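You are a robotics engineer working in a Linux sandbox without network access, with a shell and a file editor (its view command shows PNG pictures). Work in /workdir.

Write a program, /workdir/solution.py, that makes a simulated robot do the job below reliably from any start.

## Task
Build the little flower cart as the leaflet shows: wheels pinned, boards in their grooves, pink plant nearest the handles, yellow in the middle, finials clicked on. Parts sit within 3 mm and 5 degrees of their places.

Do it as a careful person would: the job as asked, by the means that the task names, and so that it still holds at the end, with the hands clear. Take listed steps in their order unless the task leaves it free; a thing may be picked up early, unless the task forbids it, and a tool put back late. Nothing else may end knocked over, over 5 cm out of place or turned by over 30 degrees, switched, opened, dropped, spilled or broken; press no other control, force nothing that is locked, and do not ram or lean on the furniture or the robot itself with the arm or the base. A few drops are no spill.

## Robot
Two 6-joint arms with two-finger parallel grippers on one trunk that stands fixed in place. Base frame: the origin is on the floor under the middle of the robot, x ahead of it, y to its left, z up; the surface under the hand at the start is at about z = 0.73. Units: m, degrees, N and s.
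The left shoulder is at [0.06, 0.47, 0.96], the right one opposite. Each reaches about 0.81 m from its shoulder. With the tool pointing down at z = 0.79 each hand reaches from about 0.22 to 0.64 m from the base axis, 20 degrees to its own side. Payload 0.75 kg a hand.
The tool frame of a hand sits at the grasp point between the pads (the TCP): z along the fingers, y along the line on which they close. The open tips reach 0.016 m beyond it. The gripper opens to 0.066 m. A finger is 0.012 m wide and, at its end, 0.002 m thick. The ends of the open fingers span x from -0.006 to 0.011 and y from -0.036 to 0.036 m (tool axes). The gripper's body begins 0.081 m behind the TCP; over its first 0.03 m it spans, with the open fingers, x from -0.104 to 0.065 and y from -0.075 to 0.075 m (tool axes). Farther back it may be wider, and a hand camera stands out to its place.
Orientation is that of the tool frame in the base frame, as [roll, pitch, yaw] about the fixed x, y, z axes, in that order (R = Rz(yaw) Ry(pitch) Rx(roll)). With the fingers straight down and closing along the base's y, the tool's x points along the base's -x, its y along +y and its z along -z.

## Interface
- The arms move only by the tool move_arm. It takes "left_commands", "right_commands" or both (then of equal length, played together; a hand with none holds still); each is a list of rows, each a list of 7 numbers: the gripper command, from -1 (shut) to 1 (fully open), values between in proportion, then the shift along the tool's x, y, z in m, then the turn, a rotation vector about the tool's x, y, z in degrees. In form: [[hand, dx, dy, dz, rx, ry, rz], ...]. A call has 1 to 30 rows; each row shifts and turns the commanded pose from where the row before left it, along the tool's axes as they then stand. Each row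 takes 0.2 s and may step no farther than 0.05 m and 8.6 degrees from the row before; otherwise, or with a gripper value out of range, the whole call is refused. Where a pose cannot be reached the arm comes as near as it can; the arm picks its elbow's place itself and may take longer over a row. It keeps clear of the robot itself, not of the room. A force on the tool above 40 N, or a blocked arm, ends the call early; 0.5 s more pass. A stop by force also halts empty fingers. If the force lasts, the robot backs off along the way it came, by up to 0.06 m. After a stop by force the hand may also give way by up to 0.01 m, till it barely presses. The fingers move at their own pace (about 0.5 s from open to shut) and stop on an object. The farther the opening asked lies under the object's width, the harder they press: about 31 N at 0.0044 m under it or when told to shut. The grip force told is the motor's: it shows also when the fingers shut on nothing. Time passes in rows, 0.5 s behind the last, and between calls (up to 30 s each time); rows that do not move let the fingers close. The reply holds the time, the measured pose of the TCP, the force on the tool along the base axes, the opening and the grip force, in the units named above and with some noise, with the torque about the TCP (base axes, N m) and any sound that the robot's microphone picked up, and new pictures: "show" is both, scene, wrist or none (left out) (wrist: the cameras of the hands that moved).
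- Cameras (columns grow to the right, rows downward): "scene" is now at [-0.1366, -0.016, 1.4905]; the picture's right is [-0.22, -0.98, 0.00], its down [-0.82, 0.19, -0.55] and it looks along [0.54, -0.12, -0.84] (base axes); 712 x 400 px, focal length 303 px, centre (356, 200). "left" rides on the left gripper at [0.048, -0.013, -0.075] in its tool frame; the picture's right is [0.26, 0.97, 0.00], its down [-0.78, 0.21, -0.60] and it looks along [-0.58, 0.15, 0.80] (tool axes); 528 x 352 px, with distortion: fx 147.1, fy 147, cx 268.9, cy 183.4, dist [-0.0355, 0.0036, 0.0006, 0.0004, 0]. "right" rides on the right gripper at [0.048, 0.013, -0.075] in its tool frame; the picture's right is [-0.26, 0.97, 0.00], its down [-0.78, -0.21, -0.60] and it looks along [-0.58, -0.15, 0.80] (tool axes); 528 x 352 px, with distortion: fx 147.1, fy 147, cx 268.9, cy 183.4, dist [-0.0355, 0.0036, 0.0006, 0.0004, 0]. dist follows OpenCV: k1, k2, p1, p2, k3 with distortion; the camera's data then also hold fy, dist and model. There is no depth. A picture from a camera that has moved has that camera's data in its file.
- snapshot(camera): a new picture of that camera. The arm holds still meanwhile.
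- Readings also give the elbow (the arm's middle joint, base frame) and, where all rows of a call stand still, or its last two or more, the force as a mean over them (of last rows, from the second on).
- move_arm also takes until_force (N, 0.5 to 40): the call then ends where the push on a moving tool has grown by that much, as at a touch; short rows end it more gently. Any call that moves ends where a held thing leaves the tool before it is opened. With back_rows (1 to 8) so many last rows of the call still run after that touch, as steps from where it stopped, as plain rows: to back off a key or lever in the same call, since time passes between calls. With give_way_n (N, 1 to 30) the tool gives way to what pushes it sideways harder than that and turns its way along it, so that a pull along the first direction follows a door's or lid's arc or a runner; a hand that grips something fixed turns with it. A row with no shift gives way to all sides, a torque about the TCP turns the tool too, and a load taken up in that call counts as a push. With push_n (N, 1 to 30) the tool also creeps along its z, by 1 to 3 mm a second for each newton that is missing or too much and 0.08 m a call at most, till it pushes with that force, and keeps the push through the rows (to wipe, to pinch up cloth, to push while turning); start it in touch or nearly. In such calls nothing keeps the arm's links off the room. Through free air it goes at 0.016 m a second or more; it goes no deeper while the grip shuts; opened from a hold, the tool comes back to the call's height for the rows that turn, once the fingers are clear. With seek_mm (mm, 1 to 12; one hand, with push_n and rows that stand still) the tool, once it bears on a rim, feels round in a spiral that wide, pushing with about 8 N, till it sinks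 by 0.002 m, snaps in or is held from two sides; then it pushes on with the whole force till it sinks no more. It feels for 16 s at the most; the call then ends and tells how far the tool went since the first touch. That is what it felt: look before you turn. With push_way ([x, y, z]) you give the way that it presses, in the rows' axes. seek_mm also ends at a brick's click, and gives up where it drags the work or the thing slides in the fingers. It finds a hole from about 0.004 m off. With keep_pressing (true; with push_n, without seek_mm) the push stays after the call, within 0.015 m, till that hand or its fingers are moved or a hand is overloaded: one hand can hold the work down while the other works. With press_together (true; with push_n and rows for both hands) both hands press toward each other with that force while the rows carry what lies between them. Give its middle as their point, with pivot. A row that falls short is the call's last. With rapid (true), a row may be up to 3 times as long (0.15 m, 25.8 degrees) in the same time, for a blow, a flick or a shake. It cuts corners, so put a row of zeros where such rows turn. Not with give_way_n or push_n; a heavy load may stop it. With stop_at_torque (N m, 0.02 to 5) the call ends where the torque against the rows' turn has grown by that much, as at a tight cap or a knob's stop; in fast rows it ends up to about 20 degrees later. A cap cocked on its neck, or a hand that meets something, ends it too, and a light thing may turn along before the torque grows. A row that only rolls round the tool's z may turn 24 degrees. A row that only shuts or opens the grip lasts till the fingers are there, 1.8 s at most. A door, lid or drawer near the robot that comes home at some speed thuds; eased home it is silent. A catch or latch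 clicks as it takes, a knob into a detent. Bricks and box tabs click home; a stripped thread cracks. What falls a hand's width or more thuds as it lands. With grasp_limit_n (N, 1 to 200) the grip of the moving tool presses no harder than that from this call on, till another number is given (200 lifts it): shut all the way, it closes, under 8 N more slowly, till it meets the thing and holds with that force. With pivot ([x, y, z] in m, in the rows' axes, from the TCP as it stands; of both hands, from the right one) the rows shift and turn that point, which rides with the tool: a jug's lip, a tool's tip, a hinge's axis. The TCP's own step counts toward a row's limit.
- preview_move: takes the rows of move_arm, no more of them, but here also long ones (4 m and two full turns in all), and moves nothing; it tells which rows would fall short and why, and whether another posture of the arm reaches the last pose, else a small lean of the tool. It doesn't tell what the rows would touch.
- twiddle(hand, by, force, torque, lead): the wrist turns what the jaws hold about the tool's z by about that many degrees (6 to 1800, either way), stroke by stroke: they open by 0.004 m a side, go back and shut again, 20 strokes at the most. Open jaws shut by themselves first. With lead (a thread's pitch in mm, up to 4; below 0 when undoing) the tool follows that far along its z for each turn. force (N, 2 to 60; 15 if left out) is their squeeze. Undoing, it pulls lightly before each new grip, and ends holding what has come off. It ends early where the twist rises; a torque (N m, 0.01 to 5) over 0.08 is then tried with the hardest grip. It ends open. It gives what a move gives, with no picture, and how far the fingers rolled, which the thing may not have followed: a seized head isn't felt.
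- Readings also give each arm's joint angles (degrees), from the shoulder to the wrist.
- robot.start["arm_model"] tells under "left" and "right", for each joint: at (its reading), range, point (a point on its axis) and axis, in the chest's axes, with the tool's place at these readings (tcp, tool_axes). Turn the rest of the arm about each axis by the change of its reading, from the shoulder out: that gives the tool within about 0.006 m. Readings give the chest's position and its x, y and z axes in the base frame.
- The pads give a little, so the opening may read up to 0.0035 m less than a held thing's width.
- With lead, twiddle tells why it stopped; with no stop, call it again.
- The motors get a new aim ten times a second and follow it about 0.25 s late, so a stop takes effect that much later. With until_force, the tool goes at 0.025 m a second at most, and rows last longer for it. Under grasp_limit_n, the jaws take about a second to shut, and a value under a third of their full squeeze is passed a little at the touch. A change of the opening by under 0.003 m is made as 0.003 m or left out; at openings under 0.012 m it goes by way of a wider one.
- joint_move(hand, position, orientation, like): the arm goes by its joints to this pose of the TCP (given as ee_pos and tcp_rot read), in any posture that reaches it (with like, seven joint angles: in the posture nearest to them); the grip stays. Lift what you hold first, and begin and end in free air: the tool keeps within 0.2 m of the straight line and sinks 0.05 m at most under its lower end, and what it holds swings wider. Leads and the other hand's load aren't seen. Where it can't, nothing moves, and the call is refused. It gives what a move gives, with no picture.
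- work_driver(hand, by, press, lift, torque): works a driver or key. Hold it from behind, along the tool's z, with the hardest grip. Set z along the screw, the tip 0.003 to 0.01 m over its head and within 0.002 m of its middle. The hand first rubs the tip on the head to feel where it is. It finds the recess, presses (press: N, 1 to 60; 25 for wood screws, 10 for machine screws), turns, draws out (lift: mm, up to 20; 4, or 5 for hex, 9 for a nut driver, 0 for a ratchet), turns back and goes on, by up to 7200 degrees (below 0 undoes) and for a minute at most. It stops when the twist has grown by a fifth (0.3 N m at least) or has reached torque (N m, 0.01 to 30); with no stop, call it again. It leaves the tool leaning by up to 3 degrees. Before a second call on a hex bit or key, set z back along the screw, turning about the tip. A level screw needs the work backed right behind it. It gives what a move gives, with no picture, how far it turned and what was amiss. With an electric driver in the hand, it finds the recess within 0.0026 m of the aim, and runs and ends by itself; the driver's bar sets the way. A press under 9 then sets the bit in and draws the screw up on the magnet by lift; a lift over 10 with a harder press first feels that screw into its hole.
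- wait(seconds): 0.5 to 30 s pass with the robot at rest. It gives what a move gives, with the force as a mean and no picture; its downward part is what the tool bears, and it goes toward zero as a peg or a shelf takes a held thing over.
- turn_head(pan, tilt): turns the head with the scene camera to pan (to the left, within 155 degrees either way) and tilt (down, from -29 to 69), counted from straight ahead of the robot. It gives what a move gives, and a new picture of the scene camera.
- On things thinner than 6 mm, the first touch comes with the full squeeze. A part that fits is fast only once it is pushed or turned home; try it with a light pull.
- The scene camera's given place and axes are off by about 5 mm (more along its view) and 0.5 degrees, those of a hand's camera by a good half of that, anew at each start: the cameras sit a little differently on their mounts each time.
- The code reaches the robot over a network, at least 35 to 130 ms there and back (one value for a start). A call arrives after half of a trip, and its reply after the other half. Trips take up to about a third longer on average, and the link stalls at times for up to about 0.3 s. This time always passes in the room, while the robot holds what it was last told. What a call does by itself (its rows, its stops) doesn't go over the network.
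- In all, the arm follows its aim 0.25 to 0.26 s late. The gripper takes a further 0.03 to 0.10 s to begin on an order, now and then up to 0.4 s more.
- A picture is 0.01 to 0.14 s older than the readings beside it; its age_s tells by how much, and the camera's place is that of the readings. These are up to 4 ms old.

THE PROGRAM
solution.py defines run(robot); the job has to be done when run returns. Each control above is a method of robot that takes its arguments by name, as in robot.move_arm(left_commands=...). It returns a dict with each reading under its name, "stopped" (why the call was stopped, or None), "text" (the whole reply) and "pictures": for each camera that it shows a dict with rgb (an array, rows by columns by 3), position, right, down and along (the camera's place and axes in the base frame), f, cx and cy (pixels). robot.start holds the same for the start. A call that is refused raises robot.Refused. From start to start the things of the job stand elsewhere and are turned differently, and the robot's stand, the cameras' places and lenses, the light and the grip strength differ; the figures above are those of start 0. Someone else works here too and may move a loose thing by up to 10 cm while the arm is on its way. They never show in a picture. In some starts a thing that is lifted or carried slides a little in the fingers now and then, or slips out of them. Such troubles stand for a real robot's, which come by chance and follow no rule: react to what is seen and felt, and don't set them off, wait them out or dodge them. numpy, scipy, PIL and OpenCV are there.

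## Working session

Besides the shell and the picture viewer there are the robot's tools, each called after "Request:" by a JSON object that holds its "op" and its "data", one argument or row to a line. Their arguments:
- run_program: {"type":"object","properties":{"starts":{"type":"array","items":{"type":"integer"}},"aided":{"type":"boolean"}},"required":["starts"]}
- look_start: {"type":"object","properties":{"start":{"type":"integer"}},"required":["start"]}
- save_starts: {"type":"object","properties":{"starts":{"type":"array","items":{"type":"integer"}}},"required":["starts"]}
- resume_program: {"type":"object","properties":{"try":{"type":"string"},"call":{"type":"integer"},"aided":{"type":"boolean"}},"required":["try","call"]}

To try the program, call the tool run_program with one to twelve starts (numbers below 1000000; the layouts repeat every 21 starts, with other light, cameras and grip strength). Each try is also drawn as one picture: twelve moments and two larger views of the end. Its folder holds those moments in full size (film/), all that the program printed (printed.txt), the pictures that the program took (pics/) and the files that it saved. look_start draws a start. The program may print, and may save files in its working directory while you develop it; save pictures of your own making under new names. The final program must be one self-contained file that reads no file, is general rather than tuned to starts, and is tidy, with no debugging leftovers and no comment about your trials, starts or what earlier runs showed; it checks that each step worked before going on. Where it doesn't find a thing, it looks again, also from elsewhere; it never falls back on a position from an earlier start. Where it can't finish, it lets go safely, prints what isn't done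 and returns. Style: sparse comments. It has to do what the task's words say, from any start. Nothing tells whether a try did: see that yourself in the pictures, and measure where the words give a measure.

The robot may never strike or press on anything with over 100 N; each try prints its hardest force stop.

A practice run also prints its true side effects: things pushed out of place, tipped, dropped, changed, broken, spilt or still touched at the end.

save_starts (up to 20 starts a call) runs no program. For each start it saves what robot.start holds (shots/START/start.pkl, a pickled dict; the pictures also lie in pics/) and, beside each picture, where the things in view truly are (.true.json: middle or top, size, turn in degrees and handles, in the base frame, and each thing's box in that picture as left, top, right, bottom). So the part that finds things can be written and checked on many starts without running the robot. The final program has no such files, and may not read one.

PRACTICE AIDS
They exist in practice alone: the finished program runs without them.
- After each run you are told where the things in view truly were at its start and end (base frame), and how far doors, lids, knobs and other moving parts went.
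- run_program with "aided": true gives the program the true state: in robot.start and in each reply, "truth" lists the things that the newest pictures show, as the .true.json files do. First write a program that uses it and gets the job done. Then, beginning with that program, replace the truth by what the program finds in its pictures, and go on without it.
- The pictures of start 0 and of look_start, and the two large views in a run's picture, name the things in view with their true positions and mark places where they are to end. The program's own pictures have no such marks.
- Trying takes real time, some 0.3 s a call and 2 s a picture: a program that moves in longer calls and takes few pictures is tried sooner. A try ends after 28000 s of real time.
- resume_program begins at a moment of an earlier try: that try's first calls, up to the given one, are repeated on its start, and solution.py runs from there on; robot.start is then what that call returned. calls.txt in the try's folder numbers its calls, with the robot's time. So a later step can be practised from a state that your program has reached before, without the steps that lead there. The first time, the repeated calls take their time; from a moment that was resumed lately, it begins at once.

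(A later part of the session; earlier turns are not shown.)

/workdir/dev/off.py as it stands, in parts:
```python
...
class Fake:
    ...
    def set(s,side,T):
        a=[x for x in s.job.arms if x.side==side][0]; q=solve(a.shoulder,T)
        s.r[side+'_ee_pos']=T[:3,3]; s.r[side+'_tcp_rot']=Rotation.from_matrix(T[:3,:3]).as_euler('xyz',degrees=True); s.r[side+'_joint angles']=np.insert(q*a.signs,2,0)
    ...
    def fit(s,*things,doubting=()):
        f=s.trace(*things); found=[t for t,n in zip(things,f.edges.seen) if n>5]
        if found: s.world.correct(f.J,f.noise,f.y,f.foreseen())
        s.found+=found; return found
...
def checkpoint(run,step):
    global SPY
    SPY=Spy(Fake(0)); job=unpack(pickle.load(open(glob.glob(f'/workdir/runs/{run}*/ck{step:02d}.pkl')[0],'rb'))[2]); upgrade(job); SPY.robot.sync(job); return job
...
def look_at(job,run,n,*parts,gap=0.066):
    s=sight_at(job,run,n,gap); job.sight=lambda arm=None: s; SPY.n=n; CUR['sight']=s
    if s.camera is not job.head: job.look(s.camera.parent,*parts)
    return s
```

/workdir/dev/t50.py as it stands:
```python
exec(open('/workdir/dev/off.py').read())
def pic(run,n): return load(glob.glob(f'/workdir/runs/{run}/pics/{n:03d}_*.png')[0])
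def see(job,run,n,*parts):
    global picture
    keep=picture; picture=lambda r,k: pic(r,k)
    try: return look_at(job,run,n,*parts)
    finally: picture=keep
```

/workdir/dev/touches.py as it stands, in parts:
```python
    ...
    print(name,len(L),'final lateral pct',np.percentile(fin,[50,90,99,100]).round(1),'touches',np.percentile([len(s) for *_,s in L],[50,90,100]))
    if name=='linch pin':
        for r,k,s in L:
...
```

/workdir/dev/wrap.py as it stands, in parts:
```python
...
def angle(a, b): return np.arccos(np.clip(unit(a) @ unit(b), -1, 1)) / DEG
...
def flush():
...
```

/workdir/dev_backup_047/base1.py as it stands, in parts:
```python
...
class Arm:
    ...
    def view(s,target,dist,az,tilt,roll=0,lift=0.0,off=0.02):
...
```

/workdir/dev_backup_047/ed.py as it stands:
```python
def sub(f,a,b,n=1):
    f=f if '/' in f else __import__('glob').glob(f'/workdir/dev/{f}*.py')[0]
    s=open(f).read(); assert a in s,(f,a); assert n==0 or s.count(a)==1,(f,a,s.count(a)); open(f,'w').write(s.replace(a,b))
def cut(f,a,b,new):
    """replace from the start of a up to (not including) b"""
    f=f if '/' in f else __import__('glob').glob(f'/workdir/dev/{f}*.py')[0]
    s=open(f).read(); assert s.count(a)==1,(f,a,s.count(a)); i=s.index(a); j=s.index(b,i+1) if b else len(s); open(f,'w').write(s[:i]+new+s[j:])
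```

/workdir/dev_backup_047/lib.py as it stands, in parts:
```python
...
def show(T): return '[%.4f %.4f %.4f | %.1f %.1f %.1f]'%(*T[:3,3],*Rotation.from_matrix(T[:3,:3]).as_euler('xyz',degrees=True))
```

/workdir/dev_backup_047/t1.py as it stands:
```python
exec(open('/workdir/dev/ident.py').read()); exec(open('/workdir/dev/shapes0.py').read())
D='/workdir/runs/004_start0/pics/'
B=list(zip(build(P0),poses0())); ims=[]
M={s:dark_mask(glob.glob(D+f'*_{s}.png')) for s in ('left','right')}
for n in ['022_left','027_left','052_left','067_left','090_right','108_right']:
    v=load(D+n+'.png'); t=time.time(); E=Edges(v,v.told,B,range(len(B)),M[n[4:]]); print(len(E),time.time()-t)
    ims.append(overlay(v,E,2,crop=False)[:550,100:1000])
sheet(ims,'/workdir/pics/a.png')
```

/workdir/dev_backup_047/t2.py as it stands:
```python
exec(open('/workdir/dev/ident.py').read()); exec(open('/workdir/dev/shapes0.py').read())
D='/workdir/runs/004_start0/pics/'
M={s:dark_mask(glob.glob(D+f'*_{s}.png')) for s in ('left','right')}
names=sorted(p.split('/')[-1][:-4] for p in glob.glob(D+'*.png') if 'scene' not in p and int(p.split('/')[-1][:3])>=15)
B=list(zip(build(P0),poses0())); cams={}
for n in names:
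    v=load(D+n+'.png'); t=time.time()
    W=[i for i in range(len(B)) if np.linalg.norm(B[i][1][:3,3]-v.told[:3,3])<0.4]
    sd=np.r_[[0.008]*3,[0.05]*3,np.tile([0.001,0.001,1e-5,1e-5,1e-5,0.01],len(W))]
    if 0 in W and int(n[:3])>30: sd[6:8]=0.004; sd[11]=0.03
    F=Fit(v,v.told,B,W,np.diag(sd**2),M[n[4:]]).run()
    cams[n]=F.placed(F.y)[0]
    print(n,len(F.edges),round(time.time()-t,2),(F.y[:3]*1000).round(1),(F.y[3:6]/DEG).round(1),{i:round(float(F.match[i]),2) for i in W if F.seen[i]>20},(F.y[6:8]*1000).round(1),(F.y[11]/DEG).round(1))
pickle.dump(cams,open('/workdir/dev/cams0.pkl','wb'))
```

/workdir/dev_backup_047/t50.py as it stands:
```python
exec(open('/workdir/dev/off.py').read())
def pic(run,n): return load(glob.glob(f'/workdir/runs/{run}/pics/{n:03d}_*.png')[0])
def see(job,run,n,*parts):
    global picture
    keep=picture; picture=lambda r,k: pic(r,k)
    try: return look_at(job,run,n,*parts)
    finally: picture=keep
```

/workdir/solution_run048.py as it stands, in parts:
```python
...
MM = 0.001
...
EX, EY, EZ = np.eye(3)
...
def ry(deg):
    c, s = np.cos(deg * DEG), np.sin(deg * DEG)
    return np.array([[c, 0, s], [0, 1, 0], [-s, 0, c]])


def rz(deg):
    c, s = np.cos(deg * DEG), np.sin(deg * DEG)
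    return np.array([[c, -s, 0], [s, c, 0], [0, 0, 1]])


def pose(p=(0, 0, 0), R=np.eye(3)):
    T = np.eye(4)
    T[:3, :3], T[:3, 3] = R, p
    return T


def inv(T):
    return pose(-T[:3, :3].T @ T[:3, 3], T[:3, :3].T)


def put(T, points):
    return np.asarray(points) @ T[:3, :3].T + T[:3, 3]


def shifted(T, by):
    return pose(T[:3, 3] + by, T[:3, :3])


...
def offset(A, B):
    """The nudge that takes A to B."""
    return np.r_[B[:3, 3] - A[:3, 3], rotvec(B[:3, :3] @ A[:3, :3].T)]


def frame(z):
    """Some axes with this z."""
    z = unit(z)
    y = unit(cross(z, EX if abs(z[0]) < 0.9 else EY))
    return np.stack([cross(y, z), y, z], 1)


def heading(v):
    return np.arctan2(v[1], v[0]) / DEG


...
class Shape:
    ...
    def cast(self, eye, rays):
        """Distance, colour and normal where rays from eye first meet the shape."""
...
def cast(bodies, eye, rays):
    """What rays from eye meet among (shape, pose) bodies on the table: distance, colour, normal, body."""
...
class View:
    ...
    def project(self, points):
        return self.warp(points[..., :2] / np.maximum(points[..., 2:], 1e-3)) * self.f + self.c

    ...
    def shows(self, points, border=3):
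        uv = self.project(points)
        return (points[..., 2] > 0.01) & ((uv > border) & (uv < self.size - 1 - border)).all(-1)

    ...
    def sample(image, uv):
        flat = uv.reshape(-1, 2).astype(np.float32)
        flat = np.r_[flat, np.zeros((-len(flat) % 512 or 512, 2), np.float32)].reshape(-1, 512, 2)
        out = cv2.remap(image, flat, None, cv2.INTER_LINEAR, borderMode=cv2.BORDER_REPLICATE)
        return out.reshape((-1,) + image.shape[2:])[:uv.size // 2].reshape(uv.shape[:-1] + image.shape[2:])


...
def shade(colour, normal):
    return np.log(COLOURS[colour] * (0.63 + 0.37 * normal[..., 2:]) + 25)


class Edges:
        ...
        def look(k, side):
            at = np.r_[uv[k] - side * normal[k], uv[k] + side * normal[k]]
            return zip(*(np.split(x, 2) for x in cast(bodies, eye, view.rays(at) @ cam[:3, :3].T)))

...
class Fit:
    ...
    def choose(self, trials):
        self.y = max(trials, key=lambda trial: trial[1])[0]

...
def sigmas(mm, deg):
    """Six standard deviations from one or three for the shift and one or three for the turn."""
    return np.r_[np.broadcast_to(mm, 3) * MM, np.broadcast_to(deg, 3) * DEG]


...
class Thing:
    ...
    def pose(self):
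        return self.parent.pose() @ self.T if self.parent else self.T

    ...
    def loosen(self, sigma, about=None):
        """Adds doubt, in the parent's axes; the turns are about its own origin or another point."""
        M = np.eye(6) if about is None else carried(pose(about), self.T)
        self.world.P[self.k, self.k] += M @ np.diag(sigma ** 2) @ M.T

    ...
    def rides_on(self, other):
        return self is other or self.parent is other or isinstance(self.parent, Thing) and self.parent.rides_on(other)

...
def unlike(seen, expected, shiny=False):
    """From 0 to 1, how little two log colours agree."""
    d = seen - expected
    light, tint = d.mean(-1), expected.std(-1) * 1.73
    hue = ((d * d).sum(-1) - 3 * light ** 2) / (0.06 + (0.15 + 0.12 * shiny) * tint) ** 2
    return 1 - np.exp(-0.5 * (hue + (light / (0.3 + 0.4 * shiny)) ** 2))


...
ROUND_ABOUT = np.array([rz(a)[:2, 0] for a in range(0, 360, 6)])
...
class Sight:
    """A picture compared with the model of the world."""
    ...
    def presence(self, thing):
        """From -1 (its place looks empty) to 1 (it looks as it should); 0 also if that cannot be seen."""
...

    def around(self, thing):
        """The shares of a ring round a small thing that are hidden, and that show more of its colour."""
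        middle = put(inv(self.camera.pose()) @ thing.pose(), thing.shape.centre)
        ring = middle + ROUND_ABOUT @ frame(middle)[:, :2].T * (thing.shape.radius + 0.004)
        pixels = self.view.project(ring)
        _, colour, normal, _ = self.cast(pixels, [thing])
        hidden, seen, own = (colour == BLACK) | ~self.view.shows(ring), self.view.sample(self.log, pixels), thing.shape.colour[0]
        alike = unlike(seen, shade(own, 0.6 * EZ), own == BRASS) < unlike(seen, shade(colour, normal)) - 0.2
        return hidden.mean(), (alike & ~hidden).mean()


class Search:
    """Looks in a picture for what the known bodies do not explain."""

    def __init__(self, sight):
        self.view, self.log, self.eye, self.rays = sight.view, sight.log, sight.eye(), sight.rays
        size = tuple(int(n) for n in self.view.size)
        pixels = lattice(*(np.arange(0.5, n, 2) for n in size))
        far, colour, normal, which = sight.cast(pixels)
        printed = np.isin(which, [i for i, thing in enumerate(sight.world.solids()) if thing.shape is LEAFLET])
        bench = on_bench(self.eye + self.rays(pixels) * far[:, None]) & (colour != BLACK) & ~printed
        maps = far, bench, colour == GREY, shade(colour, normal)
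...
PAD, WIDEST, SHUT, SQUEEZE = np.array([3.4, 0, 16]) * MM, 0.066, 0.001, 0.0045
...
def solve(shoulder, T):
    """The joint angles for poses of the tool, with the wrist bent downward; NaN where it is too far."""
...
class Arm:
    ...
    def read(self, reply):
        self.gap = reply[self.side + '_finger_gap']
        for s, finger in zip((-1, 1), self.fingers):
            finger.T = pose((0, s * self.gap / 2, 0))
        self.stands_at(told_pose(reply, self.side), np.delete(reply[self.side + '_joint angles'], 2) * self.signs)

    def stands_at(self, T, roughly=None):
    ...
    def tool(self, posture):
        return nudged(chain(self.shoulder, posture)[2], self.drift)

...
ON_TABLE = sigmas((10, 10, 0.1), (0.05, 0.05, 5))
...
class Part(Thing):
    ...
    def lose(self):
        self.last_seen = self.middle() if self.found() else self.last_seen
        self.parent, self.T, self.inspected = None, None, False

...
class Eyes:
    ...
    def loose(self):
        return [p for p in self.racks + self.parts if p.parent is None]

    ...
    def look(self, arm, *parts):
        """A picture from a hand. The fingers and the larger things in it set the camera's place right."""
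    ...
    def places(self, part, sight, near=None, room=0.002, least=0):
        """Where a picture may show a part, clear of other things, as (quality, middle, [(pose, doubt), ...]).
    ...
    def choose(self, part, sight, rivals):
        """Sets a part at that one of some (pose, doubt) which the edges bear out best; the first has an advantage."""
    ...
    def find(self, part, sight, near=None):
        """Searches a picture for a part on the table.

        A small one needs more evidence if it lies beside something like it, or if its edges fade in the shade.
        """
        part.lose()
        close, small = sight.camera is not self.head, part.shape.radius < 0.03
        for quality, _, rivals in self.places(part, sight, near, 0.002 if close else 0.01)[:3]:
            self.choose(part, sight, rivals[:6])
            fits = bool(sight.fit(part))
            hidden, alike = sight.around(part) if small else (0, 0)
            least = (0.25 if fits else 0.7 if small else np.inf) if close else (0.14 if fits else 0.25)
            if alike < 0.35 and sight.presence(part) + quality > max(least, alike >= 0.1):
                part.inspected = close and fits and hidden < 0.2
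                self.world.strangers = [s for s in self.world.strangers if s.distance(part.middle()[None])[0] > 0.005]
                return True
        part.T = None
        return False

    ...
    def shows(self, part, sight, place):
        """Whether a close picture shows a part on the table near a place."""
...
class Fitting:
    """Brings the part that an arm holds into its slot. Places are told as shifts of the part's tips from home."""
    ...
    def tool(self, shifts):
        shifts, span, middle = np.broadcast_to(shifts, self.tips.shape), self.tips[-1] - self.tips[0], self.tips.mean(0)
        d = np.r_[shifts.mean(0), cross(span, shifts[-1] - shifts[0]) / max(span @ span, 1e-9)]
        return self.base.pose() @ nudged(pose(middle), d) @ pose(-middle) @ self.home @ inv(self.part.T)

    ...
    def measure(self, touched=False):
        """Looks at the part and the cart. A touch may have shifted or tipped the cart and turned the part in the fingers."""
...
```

```bash
cd /workdir && cat > /tmp/t7.py <<'E'
exec(open('/workdir/dev/t50.py').read())
import io
def ringlight(s,thing):
    middle = put(inv(s.camera.pose()) @ thing.pose(), thing.shape.centre)
    ring = middle + ROUND_ABOUT @ frame(middle)[:, :2].T * (thing.shape.radius + 0.004)
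    pixels = s.view.project(ring); _, colour, normal, _ = s.cast(pixels, [thing])
    k=(colour!=BLACK)&s.view.shows(ring)
    return np.median((s.view.sample(s.log,pixels)-shade(colour,normal)).mean(1)[k]) if k.any() else 9
def go(run,step,name,ns):
    global LOGF
    job=checkpoint(run,step); LOGF=io.StringIO()
    F=[p for p in job.parts if p.name==name and not p.rides_on(job.cart)]
    for n in ns:
        for p in F: p.lose(); p.awry=name=='finial'
        for a in job.arms: a.stands_at(pose(a.shoulder*(1,1.17,1)+(0.24,0,0.09),ry(180)))
        s=look_at(job,run,n); CUR['sight']=None; part=F[0]; P=job.world.P.copy()
        for q,m,r in job.places(part,s)[:3]:
            job.world.P=P.copy(); job.choose(part,s,r[:6]); fits=s.fit(part); f=FITS[-1]; h,a=s.around(part); pr=s.presence(part)
            print(run,n,mm(part.middle()),'q %.2f pres %.2f fits %d (%.2f/%.0f) hid %.2f alike %.2f light %.2f'%(q,pr,bool(fits),f.match,f.seen,h,a,ringlight(s,part)),flush=True)
            part.lose()
if sys.argv[1]=='a': go('045_start108',15,'finial',(1810,1818,1827,1835,1844,1848,1942,1976,1985,1998,2012,2020,2024))
else: go('049_start125',5,'linch pin',(72,76,80,357,361,580,584,636,641,645,649,654,658,662,666,670,674,679,683,687,692,697))
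E
(python /tmp/t7.py a > /tmp/a.txt 2>&1 &  python /tmp/t7.py b > /tmp/b.txt 2>&1; wait); cat /tmp/a.txt /tmp/b.txt
```

```text
045_start108 1810 [572.5,39.3,738.7] q 0.68 pres 0.75 fits 1 (0.63/25) hid 0.00 alike 0.15 light -0.11
045_start108 1810 [579.2,57.2,738.7] q 0.59 pres 0.70 fits 1 (0.82/24) hid 0.00 alike 0.20 light -0.19
045_start108 1818 [573.6,39.6,738.7] q 0.61 pres 0.75 fits 1 (0.50/24) hid 0.00 alike 0.15 light -0.15
045_start108 1818 [580.5,58.2,738.7] q 0.60 pres 0.75 fits 1 (0.71/21) hid 0.00 alike 0.20 light -0.06
045_start108 1827 [580.1,57.5,738.7] q 0.67 pres 0.80 fits 1 (0.54/25) hid 0.00 alike 0.20 light -0.11
045_start108 1827 [573.4,39.2,738.7] q 0.55 pres 0.70 fits 1 (0.58/23) hid 0.00 alike 0.17 light -0.10
045_start108 1827 [373.8,-42.9,742.1] q 0.05 pres 0.52 fits 0 (0.00/1) hid 0.17 alike 0.00 light -0.42
045_start108 1835 [580.5,58.1,738.7] q 0.62 pres 0.75 fits 1 (0.58/21) hid 0.00 alike 0.20 light -0.06
045_start108 1835 [573.7,39.7,738.7] q 0.61 pres 0.76 fits 1 (0.54/25) hid 0.00 alike 0.15 light -0.16
045_start108 1844 [579.7,57.3,738.7] q 0.65 pres 0.80 fits 0 (0.38/24) hid 0.00 alike 0.18 light -0.22
045_start108 1844 [573.5,39.1,738.7] q 0.57 pres 0.69 fits 1 (0.67/23) hid 0.00 alike 0.17 light -0.07
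045_start108 1844 [387.1,-42.8,742.1] q 0.03 pres 0.69 fits 0 (0.14/7) hid 0.00 alike 0.00 light -0.64
045_start108 1848 [573.1,38.8,738.7] q 0.56 pres 0.68 fits 1 (0.57/24) hid 0.00 alike 0.15 light -0.32
045_start108 1848 [580.1,57.2,738.7] q 0.34 pres 0.50 fits 1 (0.99/22) hid 0.00 alike 0.20 light -0.35
045_start108 1942 [573.4,41.8,742.1] q 0.42 pres 0.27 fits 0 (0.28/19) hid 0.00 alike 0.00 light -0.05
045_start108 1942 [568.9,36.3,742.1] q 0.16 pres 0.24 fits 1 (0.49/17) hid 0.00 alike 0.00 light -0.04
045_start108 1976 [592.4,59.8,738.7] q 0.76 pres 0.78 fits 1 (0.75/24) hid 0.00 alike 0.00 light -0.11
045_start108 1976 [370.7,-43.7,742.1] q 0.05 pres 0.45 fits 0 (0.00/1) hid 0.40 alike 0.00 light -0.45
045_start108 1976 [384.4,-35.1,742.1] q 0.02 pres 0.45 fits 0 (0.00/9) hid 0.25 alike 0.00 light -0.89
045_start108 1985 [593.1,60.4,738.7] q 0.70 pres 0.72 fits 1 (0.95/19) hid 0.00 alike 0.00 light -0.04
045_start108 1985 [416.1,34.7,742.1] q 0.09 pres 0.51 fits 0 (0.08/30) hid 0.00 alike 0.00 light -0.78
045_start108 1985 [357.1,-55.8,742.1] q 0.03 pres 0.63 fits 0 (0.30/4) hid 0.00 alike 0.00 light -0.70
045_start108 1998 [592.8,60.1,738.7] q 0.69 pres 0.70 fits 1 (0.84/19) hid 0.00 alike 0.00 light -0.06
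045_start108 1998 [413.6,28.9,738.7] q 0.15 pres 0.66 fits 1 (0.45/10) hid 0.48 alike 0.00 light -0.81
045_start108 2012 [592.9,60.3,738.7] q 0.62 pres 0.64 fits 1 (1.00/20) hid 0.00 alike 0.00 light -0.07
045_start108 2012 [394.3,-57.9,742.1] q 0.01 pres 0.62 fits 0 (0.03/4) hid 0.50 alike 0.00 light -0.26
045_start108 2020 [592.4,59.9,738.7] q 0.62 pres 0.66 fits 1 (0.94/17) hid 0.00 alike 0.00 light -0.15
045_start108 2020 [414.2,33.1,742.1] q 0.06 pres 0.64 fits 0 (0.13/29) hid 0.00 alike 0.00 light -0.90
045_start108 2024 [592.7,59.6,738.7] q 0.41 pres 0.49 fits 1 (0.95/20) hid 0.00 alike 0.00 light -0.27
045_start108 2024 [333.9,-74.5,738.7] q 0.00 pres 0.48 fits 0 (0.33/3) hid 0.47 alike 0.00 light -0.80
049_start125 72 [540.3,-412.9,735.7] q 0.37 pres 0.84 fits 0 (0.12/15) hid 0.50 alike 0.18 light -0.02
049_start125 72 [544.4,-419.7,747.5] q 0.32 pres 0.83 fits 1 (0.53/14) hid 0.43 alike 0.18 light -0.08
049_start125 72 [494.5,-496.9,735.7] q 0.29 pres 0.48 fits 1 (0.40/30) hid 0.00 alike 0.32 light -0.02
049_start125 76 [441.8,-181.1,735.7] q 0.53 pres 0.56 fits 1 (0.57/16) hid 0.00 alike 0.00 light 0.01
049_start125 76 [569.,-423.7,735.7] q 0.41 pres 0.73 fits 0 (0.04/30) hid 0.00 alike 0.27 light -0.18
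049_start125 76 [566.8,-439.5,735.7] q 0.34 pres 0.63 fits 0 (0.16/31) hid 0.10 alike 0.23 light -0.07
049_start125 80 [441.6,-180.5,735.7] q 0.49 pres 0.55 fits 1 (0.64/15) hid 0.00 alike 0.00 light 0.01
049_start125 80 [560.7,-417.9,735.7] q 0.39 pres 0.71 fits 0 (0.18/30) hid 0.00 alike 0.27 light -0.20
049_start125 80 [564.7,-432.,735.7] q 0.28 pres 0.66 fits 0 (0.23/31) hid 0.00 alike 0.23 light -0.12
049_start125 357 [698.2,-152.3,735.7] q 0.37 pres 0.52 fits 1 (0.61/15) hid 0.00 alike 0.00 light 0.07
049_start125 357 [591.3,-444.8,735.7] q 0.31 pres 0.74 fits 0 (0.11/34) hid 0.00 alike 0.28 light -0.05
049_start125 357 [596.8,-420.7,735.7] q 0.30 pres 0.75 fits 0 (0.27/24) hid 0.00 alike 0.30 light -0.18
049_start125 361 [553.2,-419.3,735.7] q 0.24 pres 0.80 fits 0 (0.15/30) hid 0.00 alike 0.13 light -0.13
049_start125 361 [464.2,-107.,735.7] q 0.22 pres 0.40 fits 1 (0.94/15) hid 0.00 alike 0.00 light 0.02
049_start125 361 [559.1,-433.,747.5] q 0.11 pres 0.85 fits 0 (0.28/25) hid 0.00 alike 0.07 light -0.00
049_start125 580 [566.4,-415.6,735.7] q 0.32 pres 0.74 fits 0 (0.25/30) hid 0.00 alike 0.33 light -0.20
049_start125 580 [560.4,-434.5,735.7] q 0.25 pres 0.69 fits 0 (0.05/31) hid 0.00 alike 0.33 light -0.06
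049_start125 580 [540.1,-420.2,735.7] q 0.23 pres 0.57 fits 0 (0.23/30) hid 0.00 alike 0.22 light 0.05
049_start125 584 [567.9,-432.5,747.5] q 0.22 pres 0.80 fits 0 (0.32/21) hid 0.00 alike 0.18 light -0.02
049_start125 584 [557.3,-432.2,735.7] q 0.22 pres 0.72 fits 0 (0.13/31) hid 0.00 alike 0.22 light -0.09
049_start125 584 [559.5,-409.2,735.7] q 0.17 pres 0.59 fits 0 (0.11/29) hid 0.00 alike 0.30 light 0.01
049_start125 636 [585.4,-431.6,735.7] q 0.36 pres 0.63 fits 0 (0.30/16) hid 0.00 alike 0.28 light -0.05
049_start125 636 [607.2,-427.1,735.7] q 0.34 pres 0.67 fits 0 (0.06/20) hid 0.00 alike 0.28 light -0.17
049_start125 636 [602.7,-442.4,735.7] q 0.34 pres 0.70 fits 0 (0.09/24) hid 0.00 alike 0.28 light -0.15
049_start125 641 [510.7,-507.6,735.7] q 0.41 pres 0.75 fits 0 (0.35/15) hid 0.50 alike 0.18 light -0.13
049_start125 641 [475.8,-499.7,735.7] q 0.32 pres 0.78 fits 0 (0.36/25) hid 0.15 alike 0.33 light -0.10
049_start125 641 [581.2,-437.,735.7] q 0.17 pres 0.73 fits 0 (0.08/30) hid 0.00 alike 0.43 light -0.10
049_start125 645 [699.1,-150.3,735.7] q 0.51 pres 0.55 fits 1 (0.90/15) hid 0.00 alike 0.00 light 0.02
049_start125 645 [584.7,-429.8,735.7] q 0.15 pres 0.74 fits 0 (0.22/29) hid 0.05 alike 0.42 light -0.17
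049_start125 645 [591.6,-408.8,735.7] q 0.10 pres 0.79 fits 0 (0.12/23) hid 0.18 alike 0.37 light -0.05
049_start125 649 [595.,-430.7,735.7] q 0.14 pres 0.54 fits 0 (0.19/19) hid 0.00 alike 0.13 light -0.06
049_start125 649 [601.5,-436.5,747.5] q 0.09 pres 0.74 fits 1 (0.57/12) hid 0.00 alike 0.12 light -0.04
049_start125 649 [576.5,-438.6,747.5] q 0.01 pres 0.62 fits 0 (0.31/18) hid 0.10 alike 0.20 light 0.03
049_start125 654 [616.6,-437.1,735.7] q 0.66 pres 0.90 fits 0 (0.06/30) hid 0.35 alike 0.23 light -0.27
049_start125 654 [638.3,-438.2,735.7] q 0.63 pres 0.60 fits 0 (0.09/22) hid 0.38 alike 0.18 light -0.09
049_start125 654 [625.2,-433.9,747.5] q 0.57 pres 0.70 fits 0 (0.19/27) hid 0.35 alike 0.18 light -0.13
049_start125 658 [600.3,-424.1,735.7] q 0.32 pres 0.63 fits 0 (0.21/29) hid 0.00 alike 0.25 light -0.05
049_start125 658 [603.7,-449.7,735.7] q 0.30 pres 0.65 fits 0 (0.18/29) hid 0.00 alike 0.23 light -0.06
049_start125 658 [584.6,-430.2,735.7] q 0.19 pres 0.59 fits 0 (0.07/31) hid 0.00 alike 0.33 light -0.03
049_start125 662 [588.7,-479.6,735.7] q 0.22 pres 0.72 fits 0 (0.15/23) hid 0.00 alike 0.35 light -0.01
049_start125 662 [584.4,-437.8,735.7] q 0.12 pres 0.76 fits 0 (0.09/27) hid 0.00 alike 0.18 light -0.15
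049_start125 662 [598.3,-464.,747.5] q 0.04 pres 0.73 fits 0 (0.24/24) hid 0.00 alike 0.38 light -0.09
049_start125 666 [584.7,-448.3,747.5] q 0.24 pres 0.86 fits 0 (0.39/19) hid 0.00 alike 0.45 light -0.12
049_start125 666 [597.9,-431.5,747.5] q 0.20 pres 0.89 fits 0 (0.36/19) hid 0.02 alike 0.20 light -0.07
049_start125 666 [599.9,-441.6,735.7] q 0.19 pres 0.83 fits 0 (0.19/22) hid 0.03 alike 0.23 light -0.15
049_start125 670 [467.8,-501.8,735.7] q 0.24 pres 0.72 fits 0 (0.31/26) hid 0.00 alike 0.47 light -0.08
049_start125 670 [516.,-509.5,735.7] q 0.23 pres 0.67 fits 0 (0.26/14) hid 0.52 alike 0.17 light 0.01
049_start125 670 [586.2,-435.7,735.7] q 0.20 pres 0.68 fits 0 (0.16/29) hid 0.00 alike 0.30 light -0.10
049_start125 674 [571.3,-452.1,735.7] q 0.24 pres 0.87 fits 0 (0.26/27) hid 0.00 alike 0.50 light -0.13
049_start125 674 [594.3,-427.2,735.7] q 0.12 pres 0.55 fits 0 (0.39/18) hid 0.00 alike 0.22 light -0.13
049_start125 674 [493.3,-500.,735.7] q 0.07 pres 0.82 fits 0 (0.23/18) hid 0.00 alike 0.48 light -0.25
049_start125 679 [593.2,-440.3,735.7] q 0.68 pres 0.85 fits 0 (0.38/13) hid 0.50 alike 0.00 light -0.04
049_start125 679 [587.6,-420.2,747.5] q 0.62 pres 0.40 fits 0 (0.10/23) hid 0.43 alike 0.00 light -0.04
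049_start125 679 [701.9,-155.4,735.7] q 0.51 pres 0.64 fits 1 (1.00/18) hid 0.50 alike 0.00 light -0.01
049_start125 683 [597.5,-446.1,735.7] q 0.15 pres 0.76 fits 0 (0.10/30) hid 0.00 alike 0.32 light -0.10
049_start125 683 [622.2,-444.5,735.7] q 0.09 pres 0.75 fits 0 (0.12/21) hid 0.00 alike 0.33 light -0.18
049_start125 683 [598.6,-428.2,735.7] q 0.07 pres 0.75 fits 0 (0.28/22) hid 0.00 alike 0.38 light -0.26
049_start125 687 [627.8,-440.9,735.7] q 0.17 pres 0.71 fits 0 (0.16/21) hid 0.00 alike 0.35 light -0.12
049_start125 687 [628.7,-425.7,735.7] q 0.17 pres 0.72 fits 0 (0.25/21) hid 0.00 alike 0.35 light -0.20
049_start125 687 [600.5,-425.9,735.7] q 0.12 pres 0.76 fits 0 (0.18/24) hid 0.00 alike 0.40 light -0.27
049_start125 692 [699.5,-153.6,735.7] q 0.70 pres 0.76 fits 1 (1.00/28) hid 0.32 alike 0.00 light -0.13
049_start125 692 [688.1,-154.3,747.5] q 0.58 pres 0.74 fits 0 (0.34/21) hid 0.28 alike 0.00 light -0.13
049_start125 692 [684.6,-154.7,735.7] q 0.42 pres 0.48 fits 0 (0.23/28) hid 0.05 alike 0.02 light -0.12
049_start125 697 [699.2,-153.3,735.7] q 0.48 pres 0.75 fits 1 (0.79/19) hid 0.00 alike 0.00 light -0.35
049_start125 697 [688.8,-154.6,747.5] q 0.26 pres 0.69 fits 0 (0.19/14) hid 0.00 alike 0.03 light -0.17
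```

```bash
cd /workdir && for f in /tmp/t1.py /tmp/t2.py /tmp/t3.py /tmp/hook.py /tmp/ed1.py; do echo "== $f"; ls -l $f; cut -c1-260 $f | head -30; done; python dev/sm.py 045
```

```text
== /tmp/t1.py
-rw-r--r-- 1 agent agent 709 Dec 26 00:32 /tmp/t1.py
exec(open('/workdir/dev/t50.py').read())
job=checkpoint('045_start108',3)
print(show(job.cart.pose()))
wheels=[p for p in job.parts if p.name=='wheel']; w=[p for p in wheels if p.parent is not job.cart][0]
w.lose(); w.awry=True
job.cart.loosen(ON_TABLE); job.racks[0].loosen(ON_TABLE)
for p in job.loose():
    if p.found() and 'plant' in p.name: p.lose()
s=see(job,'044_start108',532); job.glance(); flush()
for n in (528,546,555,560,564):
    s=see(job,'044_start108',n)
    print([(round(q,2),mm(m)) for q,m,_ in job.places(w,s)])
    job.find(w,s); flush()
    if w.found():
        src=job.source(w); mv=cheapest(job.arms,[(0,[(src,src)])]); print('take',mv and (mv[0].arm.side,mv[0].cost))
    w.lose()
== /tmp/t2.py
-rw-r--r-- 1 agent agent 1535 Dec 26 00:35 /tmp/t2.py
exec(open('/workdir/dev/t50.py').read())
job=checkpoint('045_start108',3)
job.cart.loosen(ON_TABLE)
xs=np.arange(0.05,0.22,0.001); zs=np.arange(0.70,0.87,0.001)
ims=[];tot=0
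for n in (546,555,564,519,528,560):
    s=see(job,'044_start108',n); CUR['sight']=None; cam=s.camera.pose()
    g=np.log(s.view.rgb.mean(2)+3).astype(np.float32)
    X,Z=np.meshgrid(xs,zs); acc=[]
    bodies=[(t.shape,t.pose()) for t in job.world.solids() if t.rides_on(s.camera.parent)]
    for y in np.linspace(-0.35,0.35,40):
        P=np.c_[X.ravel(),np.full(X.size,y),Z.ravel()]; p=put(inv(cam),P); ok=s.view.shows(p)
        v=np.full(X.size,np.nan)
        if ok.any():
            hit=cast(bodies,cam[:3,3],unit(P[ok]-cam[:3,3]))[3]>=0
            w=s.view.sample(g,s.view.project(p[ok])); w[hit]=np.nan; v[ok]=w
        acc.append(v.reshape(X.shape))
    acc=np.array(acc); gx=np.nanmedian(np.gradient(acc,axis=2),0); gz=np.nanmedian(np.gradient(acc,axis=1),0); m=np.nan_to_num(np.hypot(gx,gz))
    m=np.clip(m/0.03,0,1); tot=tot+m; print(n,mm(cam[:3,3]))
    ims.append(m)
out=[]
for m in ims+[tot/4]:
    im=cv2.resize((np.clip(m,0,1)*255).astype(np.uint8)[::-1],None,fx=2.4,fy=2.4); im=np.dstack([im]*3).copy()
    for x in (0.1,0.15,0.2): cv2.line(im,(int((x-0.05)*2400),0),(int((x-0.05)*2400),500),(255,0,0))
    for z in (0.73,0.78,0.83): cv2.line(im,(0,int((0.87-z)*2400)),(500,int((0.87-z)*2400)),(0,255,0))
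    out.append(im)
out.append(out[0]*0)
Image.fromarray(np.vstack([np.hstack(out[:4]),np.hstack(out[4:])])).save('/workdir/pics/a.png')
== /tmp/t3.py
-rw-r--r-- 1 agent agent 548 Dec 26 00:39 /tmp/t3.py
exec(open('/workdir/dev/t50.py').read())
job=checkpoint('045_start109',14)
c=job.canopy; c.lose(); c.awry=True
job.cart.loosen(ON_TABLE*3)
for n in (1367,1334,1390,1396,1402):
    c.lose()
    s=see(job,'044_start109',n)
    if n==1367:
        job.glance(); flush(); c.lose()
    t=time.time()
    print([(round(q,2),mm(m),len(r)) for q,m,r in job.places(c,s)], time.time()-t)
    job.find(c,s); flush()
    if c.found():
        src=job.source(c); mv=cheapest(job.arms,[(0,[(src,src)])]); print('take',mv and (mv[0].arm.side,mv[0].cost,mv[0].g))
== /tmp/hook.py
-rw-r--r-- 1 agent agent 237 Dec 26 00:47 /tmp/hook.py
def HOOK(job):
    for a in job.arms:
        a.read(SPY.start); a.command=None; a.load=None; a.grip=1.0
    job.canopy.lose(); job.canopy.awry=True
    for p in job.loose():
        if p.found(): p.loosen(ON_TABLE/2); p.inspected=False
== /tmp/ed1.py
-rw-r--r-- 1 agent agent 1830 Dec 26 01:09 /tmp/ed1.py
exec(open('/workdir/dev/ed.py').read())
cut('70',"    def spots(self, part, keep_free, count):","    def slot_site",'''    @staticmethod
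    def spots(part, bodies, count):
        """Bare places on the table that are easy to reach, with their costs."""
        points = np.c_[lattice(np.arange(24, 58, 2), np.arange(-40, 50, 2)) / 100, np.full(17 * 45, TABLE + 0.01)]
        room = np.min([shape.distance(put(inv(T), points)) for shape, T in bodies], 0) - min(part.shape.radius, 0.06)
        handy = (0.33, 0.25), (0.33, -0.25), (0.22, 0)
        cost = np.min([(np.linalg.norm(points[:, :2] - spot, axis=1) / 0.12) ** 2 for spot in handy], 0)
        cost += (np.minimum(room - 0.04, 0) / 0.02) ** 2
        cost[room < 0.005] = np.inf
        if part.held():
            cost[np.linalg.norm(points - part.parent.shoulder, axis=1) > 0.7] = np.inf
        spots = []
        while len(spots) < count and cost.min() < np.inf:
            spots.append((cost.min(), points[cost.argmin()] * (1, 1, 0)))
            cost[np.linalg.norm(points - points[cost.argmin()], axis=1) < 0.07] = np.inf
        return spots

    def resting_sites(self, part, rests, keep_free, count):
        """Poses for a part on the table, as (cost, site to put it, site to take it again)."""
        def clear(points):
            return gaps(bodies, np.r_[points, points * (1, 1, 0) + EZ * TABLE], 0).min() > 0.012

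        bodies, outline = Room(self.arms[0], [part], keep_free, True).bodies, skin(part.shape, 0.02, 0)[:, :3]
        return [(cost + rest.cost, Site(part, T, EZ * 0.025), Site(part, T, EZ * 0.02, True))
                for cost, spot in self.spots(part, bodies, count) for rest in rests if rest.cost < FALLEN
                for T in pose(spot) @ rest.poses(part.shape, 20) if part.shape.radius < 0.06 or clear(put(T, outline))]

''')
045_start105  |0@0 |1@38 chas:l0.1 chas:r0.2 |2@144 whee:r0.2w... |3@218 whee:r0.5w... |4@297 linc:r0.5w.. |5@389 linc:r3.0w.. |6@475 tail:l0.6w.... |7@603 side:l0.2w.... |8@710 side:l0.2w..... |9@841 pink:r0.2w.. |10@915 yell:r0.5w.. |11@988 purp:r0.5w.. |12@1058 pole:r0.8w.. |13@1146 pole:r0.0w.. |14@1230 cano:l0.8w.. |15@1303 fini:l2.0w.. |16@1373 fini:l3.6 fini:l1.5w..(1.3) |17@1483<snap><snap> |18@1532 END19@1551
045_start108  |0@0????? |1@84 pink:r0.4 chas:l0.1 chas:r0.3 |2@235 whee:r2.5... |3@296 linc:r1.4 whee:r4.4
   REC@357 right arm: stopped (right hand): SLIP :: whee:r3.5 whee:r0.6w... |4@486 linc:r1.2 linc:r4.9w.. linc:r0.8w.. |5@670 linc:r4.2 linc:r4.9w.
   TRU@772 linch pin [281.,-38.,789.] -6.0 ::
   TRU@772 cart wheel [298.,-38.,781.] -85.0 ::
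   REC@781 the cart is not where it was :: linc:r5.2w... |6@900 tail:l0.8w.... |7@1022 side:l0.1w.... |8@1154? side:l0.2w..... |9@1280? pink:r0.5w... |10@1359 yell:r0.4w.. |11@1448 purp:r0.3w.. |12@1515 pole:r0.9w.. |13@1596 pole:r0.0w.. |14@1679 cano:l0.4w.. |15@1759 fini:l1.9<thud>
   REC@1797 left arm: stopped in row 8 (left hand): SLIP ::
   TRU@1804 ball finial [587.,55.,739.] -55.0 ::
   TRU@1804 ball finial [579.,37.,739.] 56.0 ::????????????????????? fini:l0.9
   REC@1963 missed the finial ::
   TRU@1970 ball finial [599.,57.,739.] -61.0 ::
   TRU@1970 ball finial [420.,30.,739.] -37.0 :: fini:r3.6
   REC@1985 the finial is not where it was ::???????????????????????
   REC@2133 the finial is not to be seen ::??????????????????????? *??????????????????????? END15@2402
045_start109  |0@0 |1@42 chas:r0.2 |2@87 whee:r0.2w... |3@164 whee:r1.3w... |4@239 linc:r0.6w.. |5@321 linc:r4.2w.. |6@402 tail:l0.7w.... |7@524 side:l0.2<thud>
   REC@545 left arm: stopped in row 26 (left hand): SLIP ::
   TRU@553 side board [265.,81.,749.] -88.0 ::?? side:l0.2w.... |8@716 side:l2.9w.... |9@832 pink:l1.4w..(1.3) |10@899 yell:r0.4w.. |11@978 purp:r0.3w..(1.3) |12@1045 pole:r0.9w... |13@1146 pole:r0.0w.. |14@1222 cano:l0.3w.. |15@1291
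   TRU@1301 ball finial [688.,305.,739.] -71.0 ::?? fini:l2.0w.. |16@1379 fini:l1.9 fini:l2.5w..(1.5) |17@1483<snap><snap> |18@1543 END19@1562
```

```bash
cd /workdir && cp -r dev dev_backup_048 && python - <<'E'
exec(open('dev/ed.py').read())
cut('45', "    def around(self, thing):", "\n\nclass Search", '''    def around(self, thing):
        """The shares of a ring round a small thing that are hidden, that show more of its colour, and that lie in deep shade."""
        middle = put(inv(self.camera.pose()) @ thing.pose(), thing.shape.centre)
        ring = middle + ROUND_ABOUT @ frame(middle)[:, :2].T * (thing.shape.radius + 0.004)
        pixels = self.view.project(ring)
        _, colour, normal, _ = self.cast(pixels, [thing])
        hidden, seen, own = (colour == BLACK) | ~self.view.shows(ring), self.view.sample(self.log, pixels), thing.shape.colour[0]
        alike = unlike(seen, shade(own, 0.6 * EZ), own == BRASS) < unlike(seen, shade(colour, normal)) - 0.2
        dark = (seen - shade(colour, normal)).mean(1) < -0.5
        return hidden.mean(), (alike & ~hidden).mean(), (dark & ~hidden).mean()
''')
sub('60', """            hidden, alike = sight.around(part) if small else (0, 0)
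            least = (0.25 if fits else 0.7 if small else np.inf) if close else (0.14 if fits else 0.25)
            if alike < 0.35 and sight.presence(part) + quality > max(least, alike >= 0.1):
""", """            hidden, alike, dark = sight.around(part) if small else (0, 0, 0)
            least = (0.25 if fits else 0.7 if dark > 0.5 else np.inf) if close else (0.14 if fits else 0.25)
            distinct = alike < 0.1 or alike < 0.25 and close and fits and quality > 0.45
            if distinct and sight.presence(part) + quality > least:
""")
E
grep -n "around(" dev/[0-9]*.py; cat dev/lib.py | head -20 | cut -c1-200; sed -n 115,226p dev/55_plan.py | grep -n -A6 "linch pin"; grep -n "PIN =" -A3 dev/30_shapes.py; grep -n "CHASSIS =" -A14 dev/30_shapes.py
cat > /tmp/t8.py <<'E'
exec(open('/workdir/dev/t50.py').read())
import io
run,ck,slotno,seq=eval(sys.argv[1])
job=checkpoint(ck,5); arm=job.arms[1]; left=job.arms[0]
slot=job.slots[slotno]
pin=[p for p in job.parts if p.name=='linch pin' and p is not job.slots[2].part][0] if slotno==3 else job.slots[2].part
slot.part=None
for p in job.loose():
    if p.shape.radius<0.09 and p is not pin: p.lose()
def setgap(a,gap):
    a.gap=gap
    for sg,f in zip((-1,1),a.fingers): f.T=pose((0,sg*gap/2,0))
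def sight(a=None):
    n=queue.pop(0); v=pic(run,n); assert a.side in v.path; a.stands_at(v.told@inv(a.mount))
    s=Sight(job.world,a.camera,v); flush(); s.lines=[]; s.Es=[]; s.n=n; CUR['sight']=s; SPY.n=n; return s
job.sight=sight
pin.lose(); setgap(arm,0.0105); setgap(left,0.066)
job.cart.loosen(ON_TABLE)
queue=[seq[0]]; job.look(arm); queue=[seq[0]]; job.look(arm)
v=pic(run,seq[3]); T=arm.tool(solve(arm.shoulder,v.told@inv(arm.mount))+arm.offsets)
want=job.cart.pose()@shifted(slot.T,slot.out*(slot.depth+0.004))
def err(g):
    U=T@inv(g.held); return np.linalg.norm(U[:3,3]-want[:3,3])/MM+angle(U[:3,2],EZ)/2
G=sorted(range(len(pin.kind.grasps)),key=lambda g:err(pin.kind.grasps[g])); print([(g,round(err(pin.kind.grasps[g]),1)) for g in G[:4]])
arm.grasp=pin.kind.grasps[G[0]]; arm.load=pin
pin.set(arm,inv(arm.grasp.held),sigmas((1,0.3,0.8),(1.5,3,1.5)),PAD)
U=inv(job.cart.pose())@T@pin.T; spin=pose(R=rz(heading(U[:3,0])))
f=Fitting(job,arm,slot,spin); queue=list(seq)
pin.loosen(sigmas((1,0.05,1),(0.3,3,0.3)),PAD); job.cart.loosen(ON_TABLE/5)
job.look(arm,pin); f.cameras.append(left); k=0
while queue:
    for n in queue[:2]:
        v=pic(run,n); a=job.arms['right' in v.path]; a.stands_at(v.told@inv(a.mount))
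    f.measure(k>=2); k+=1; print('   in hand',np.round(offset(inv(arm.grasp.held),pin.T)/sigmas(1,1),1),'cart',show(job.cart.T))
E
mkdir -p /tmp/o124 /tmp/o125; (cd /tmp/o124 && python /tmp/t8.py "('048_start124','049_start124',2,(545,551,553,556,558,583,585,591,593))" > /tmp/a.txt 2>&1 & cd /tmp/o125 && python /tmp/t8.py "('048_start125','049_start125',3,(660,665,667,670,672,697,699,706,708,712,714,718,720))" > /tmp/b.txt 2>&1; wait); cut -c1-250 /tmp/a.txt /tmp/b.txt
```

```text
dev/45_search.py:141:    def around(self, thing):
dev/60_eyes.py:169:            hidden, alike, dark = sight.around(part) if small else (0, 0, 0)
import sys, json, glob, pickle, time
from PIL import Image
SRC=sorted(glob.glob('/workdir/dev/[0-9][0-9]_*.py'))
for f in SRC: exec(compile(open(f).read(),f,'exec'))
def load(path):
    d=json.load(open(path[:-4]+'.json')); d['rgb']=np.array(Image.open(path).convert('RGB')); v=View(d); v.path=path; return v
def render(view,cam,bodies):
    W,H=view.size; u,v=np.meshgrid(np.arange(W),np.arange(H)); rays=view.rays(np.stack([u,v],-1).reshape(-1,2))@cam[:3,:3].T
    out=[]
    for k in range(0,len(rays),20000):
        t,c,n,w=cast(bodies,cam[:3,3],rays[k:k+20000]); out.append(COLOURS[c]*(0.68+0.32*n[:,2:]+0.08*n[:,:1]))
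    return np.concatenate(out).reshape(H,W,3).astype(np.uint8)
def overlay(view,Es,sc=3,crop=True,pad=15,flip=True):
    """Es: list of (uv, normal, residual or None)"""
    im=cv2.resize(view.rgb.clip(0,255).astype(np.uint8),None,fx=sc,fy=sc,interpolation=cv2.INTER_CUBIC)
    for uv,nn,res in Es:
        for k,(p,n) in enumerate(zip(uv,nn)):
            t=np.array([n[1],-n[0]])*0.6; a=((p+0.5-t)*sc-0.5)*16; b=((p+0.5+t)*sc-0.5)*16
            col=(0,255,255) if res is None else ((0,255,0) if abs(res[k])<0.5 else (255,255,0) if abs(res[k])<1.0 else (255,0,255))
            cv2.line(im,tuple(int(x) for x in a),tuple(int(x) for x in b),col,1,cv2.LINE_AA,4)
94:    'linch pin': Kind(PIN, [Rest(ry(90), 360), Rest(rx(180), 1, 30)],
95-                      leaning((0, 0, 9), 12, 10, 2, ANY_TILT, blind=2) + end_on(-18.5, 16.5)
96-                      + lying((0, 0, 8), 18.5, 10, (40, -40), 2, (37, -37, 50, -50))
97-                      + lying((0, 0, 8), 18.5, 10, (40, -40)) + lying((0, 0, 8), 12, 10, (0,)),
98-                      ROUND, [(0, 0, -19)]),
99-    'side board': board_kind(SIDE_BOARD, 25, 45),
100-    'tail board': board_kind(TAIL_BOARD, 20, 28),
69:PIN = Shape([Cone(BRASS, (0, 0, -18.5), (0, 0, -15), 0.6, 2, edges=False),
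70-             *lathe(BRASS, [(-15, 2), (0, 2), (0, 5.7), (14.8, 5.7), (16.5, 4.1)])])
71-POLE = Shape(lathe(WOOD, [(0, 5), (130, 5), (130, 3.2), (150.5, 3.2), (154, 1.6)]))
72-FINIAL = Shape([Ball(RED, (0, 0, 3), 9.2),
  @545 right: f0.95 chassi 0.77/419~1.3 !wheel 0.53/97~1.4 ;
[(8, np.float64(1.4)), (7, np.float64(5.0)), (9, np.float64(5.8)), (6, np.float64(10.2))]
  @545 right: f0.95 chassi 0.76/418~0.0 wheel 0.53/97~0.3 ;
  @545 right: chassi 0.77/415~0.0 wheel 0.53/97~0.2 ; {BOLD 0.65>0.90} linch 0.90/27~1.6 ;
  @551 right: chassi 0.75/383~0.0 !wheel 0.00/0~0.0 wheel 0.50/97~0.1 ; linch 0.82/27~0.3 ;
  @553 left: {no 0.62>0.64} chassi 0.65/390~1.6 !wheel 0.36/33~1.5 wheel 0.56/66~1.7 ; linch 0.76/16~0.1 ;
#553 0s measure [[2.4,-3.7,8.1]] doubt 1.01
   in hand [ 0.7 -0.   1.6  0.5 -3.2  0. ] cart [351.3 -0.1 730.0 | 0.0 0.0 -90.2]
  @556 right: chassi 0.70/411~0.2 !wheel 0.00/0~0.3 wheel 0.55/97~0.3 ; linch 0.72/27~0.1 ;
  @558 left: {no 0.65>0.65} chassi 0.69/386~0.1 !wheel 0.28/33~0.1 wheel 0.57/65~0.3 ; {no 0.50>0.82} linch 0.50/15~0.1 ;
#558 0s measure [[-0.2,-0.9,2.9]] doubt 0.91
   in hand [ 0.7 -0.   1.6  0.5 -3.2  0. ] cart [351.3 -0.2 730.0 | 0.0 0.0 -90.2]
  @583 right: chassi 0.75/381~0.3 !wheel 0.00/0~0.6 wheel 0.52/101~0.5 ; {no 0.63>0.63} linch 0.63/26~0.1 ;
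  @585 left: {no 0.61>0.61} chassi 0.62/384~0.5 wheel 0.39/34~0.7 wheel 0.62/65~0.4 ; {no 0.52>0.71} linch 0.52/13~0.1 ;
#585 0s touch [[-0.9,-0.3,-1.]] 
   in hand [ 0.7 -0.   1.6  0.6 -3.2  0. ] cart [351.2 -0.2 730.0 | 0.0 0.0 -90.2]
  @591 right: chassi 0.76/408~4.5 !wheel 0.00/0~2.0 !wheel 0.45/135~6.5 ; {no 0.48>0.54} linch 0.48/22~0.0 ;
  @593 left: {no 0.65>0.65} chassi 0.69/377~0.2 !wheel 0.33/35~0.3 wheel 0.56/67~0.1 ; !linch 0.00/1~0.0 ;
#593 0s touch [[-8.4,1.3,-16.8]] 
   in hand [ 0.7 -0.   1.7  0.5 -3.3  0. ] cart [347.6 -2.4 730.0 | 0.0 0.0 -86.7]
  @660 right: f0.89 {no 0.64>0.68} boardR 0.89/46~1.2 canopy 0.97/143~1.5 chassi 0.80/283~3.5 !wheel 0.16/201~4.0 !wheel 0.06/7~3.4 side 0.64/9~1.1 side 0.84/12~1.2 tail 0.94/8~1.2 ;
[(1, np.float64(2.0)), (2, np.float64(4.6)), (0, np.float64(6.9)), (3, np.float64(9.2))]
  @660 right: f0.88 {no 0.64>0.68} boardR 0.92/46~0.1 canopy 0.98/143~0.0 chassi 0.82/281~0.1 !wheel 0.14/201~0.1 !wheel 0.17/8~0.1 side 0.64/9~0.2 side 0.79/12~0.1 tail 0.93/8~0.1 ;
  @660 right: {no 0.66>0.70} boardR 0.92/46~0.1 canopy 0.98/143~0.0 chassi 0.87/260~0.1 !wheel 0.13/191~0.1 !wheel 0.04/8~0.1 side 0.64/9~0.1 side 0.80/12~0.1 tail 0.93/8~0.1 ; {no 0.62>0.61} linch 0.62/28~1.0 ;
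  @665 right: {no 0.49>0.49} chassi 0.87/262~0.2 !wheel 0.10/188~0.2 !wheel 0.02/7~0.2 ; {no 0.63>0.62} linch 0.63/29~0.2 ;
  @667 left: chassi 0.78/451~1.6 !wheel 0.30/142~1.1 wheel 0.77/15~1.8 ; {no 0.07>0.31} !linch 0.07/20~0.1 ;
#667 0s measure [[-0.5,-4.6,9.1]] doubt 2.20
   in hand [-1.1  0.3  0.2 -0.2 -0.7  0.6] cart [352.2 1.6 730.0 | 0.0 -0.0 -89.4]
  @670 right: {no 0.50>0.50} chassi 0.83/253~0.3 !wheel 0.13/177~0.2 !wheel 0.02/7~0.3 ; {no 0.38>0.46} !linch 0.38/27~0.1 ;
  @672 left: chassi 0.79/468~0.2 !wheel 0.30/141~0.2 wheel 0.52/15~0.2 ; {no 0.00>0.10} !linch 0.00/21~0.1 ;
#672 0s measure [[0.,0.1,3.7]] doubt 2.20
   in hand [-1.1  0.3  0.2 -0.2 -0.7  0.6] cart [352.2 1.5 730.0 | 0.0 -0.0 -89.4]
  @697 right: {no 0.46>0.46} chassi 0.84/197~0.4 !wheel 0.09/155~0.3 !wheel 0.29/11~0.3 ; {no 0.58>0.58} linch 0.58/26~0.1 ;
  @699 left: chassi 0.77/470~0.3 !wheel 0.30/135~0.2 wheel 0.55/12~0.3 ; {no 0.12>0.11} !linch 0.12/19~0.1 ;
#699 0s touch [[0.9,-0.8,-6.]] 
   in hand [-1.1  0.3  0.2 -0.2 -0.8  0.6] cart [352.1 1.8 730.0 | -0.0 0.0 -89.4]
  @706 right: {no 0.43>0.41} chassi 0.78/138~0.6 !wheel 0.17/175~1.1 wheel 0.58/23~0.3 ; {no 0.28>0.27} !linch 0.28/15~0.1 ;
  @708 left: chassi 0.76/469~0.2 !wheel 0.29/122~0.2 wheel 0.59/12~0.2 ; {no 0.10>0.14} !linch 0.10/11~0.1 ;
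#708 0s touch [[-2.4,0.,-15.7]] 
   in hand [-1.1  0.3  0.2 -0.2 -0.8  0.6] cart [352.2 1.3 730.0 | 0.0 -0.0 -89.9]
  @712 right: {no 0.42>0.43} chassi 0.82/140~0.2 !wheel 0.11/166~0.3 wheel 0.59/23~0.4 ; {no 0.18>0.19} !linch 0.18/17~0.2 ;
  @714 left: chassi 0.76/470~0.3 !wheel 0.31/126~0.2 wheel 0.55/11~0.3 ; {no 0.01>0.20} !linch 0.01/11~0.0 ;
#714 0s touch [[-1.3,1.2,-16.4]] 
   in hand [-1.1  0.3  0.2 -0.2 -0.8  0.6] cart [352.2 1.3 730.0 | 0.0 -0.0 -90.0]
  @718 right: {no 0.42>0.41} chassi 0.78/138~0.4 !wheel 0.13/162~0.9 wheel 0.59/23~0.3 ; {no 0.30>0.32} !linch 0.30/15~0.1 ;
  @720 left: chassi 0.78/470~0.3 !wheel 0.31/123~0.2 wheel 0.55/11~0.3 ; {no 0.00>0.38} !linch 0.00/12~0.0 ;
#720 0s touch [[-1.4,1.3,-17.1]] 
   in hand [-1.1  0.3  0.2 -0.2 -0.8  0.6] cart [352.3 0.9 730.0 | 0.0 -0.0 -90.4]
```

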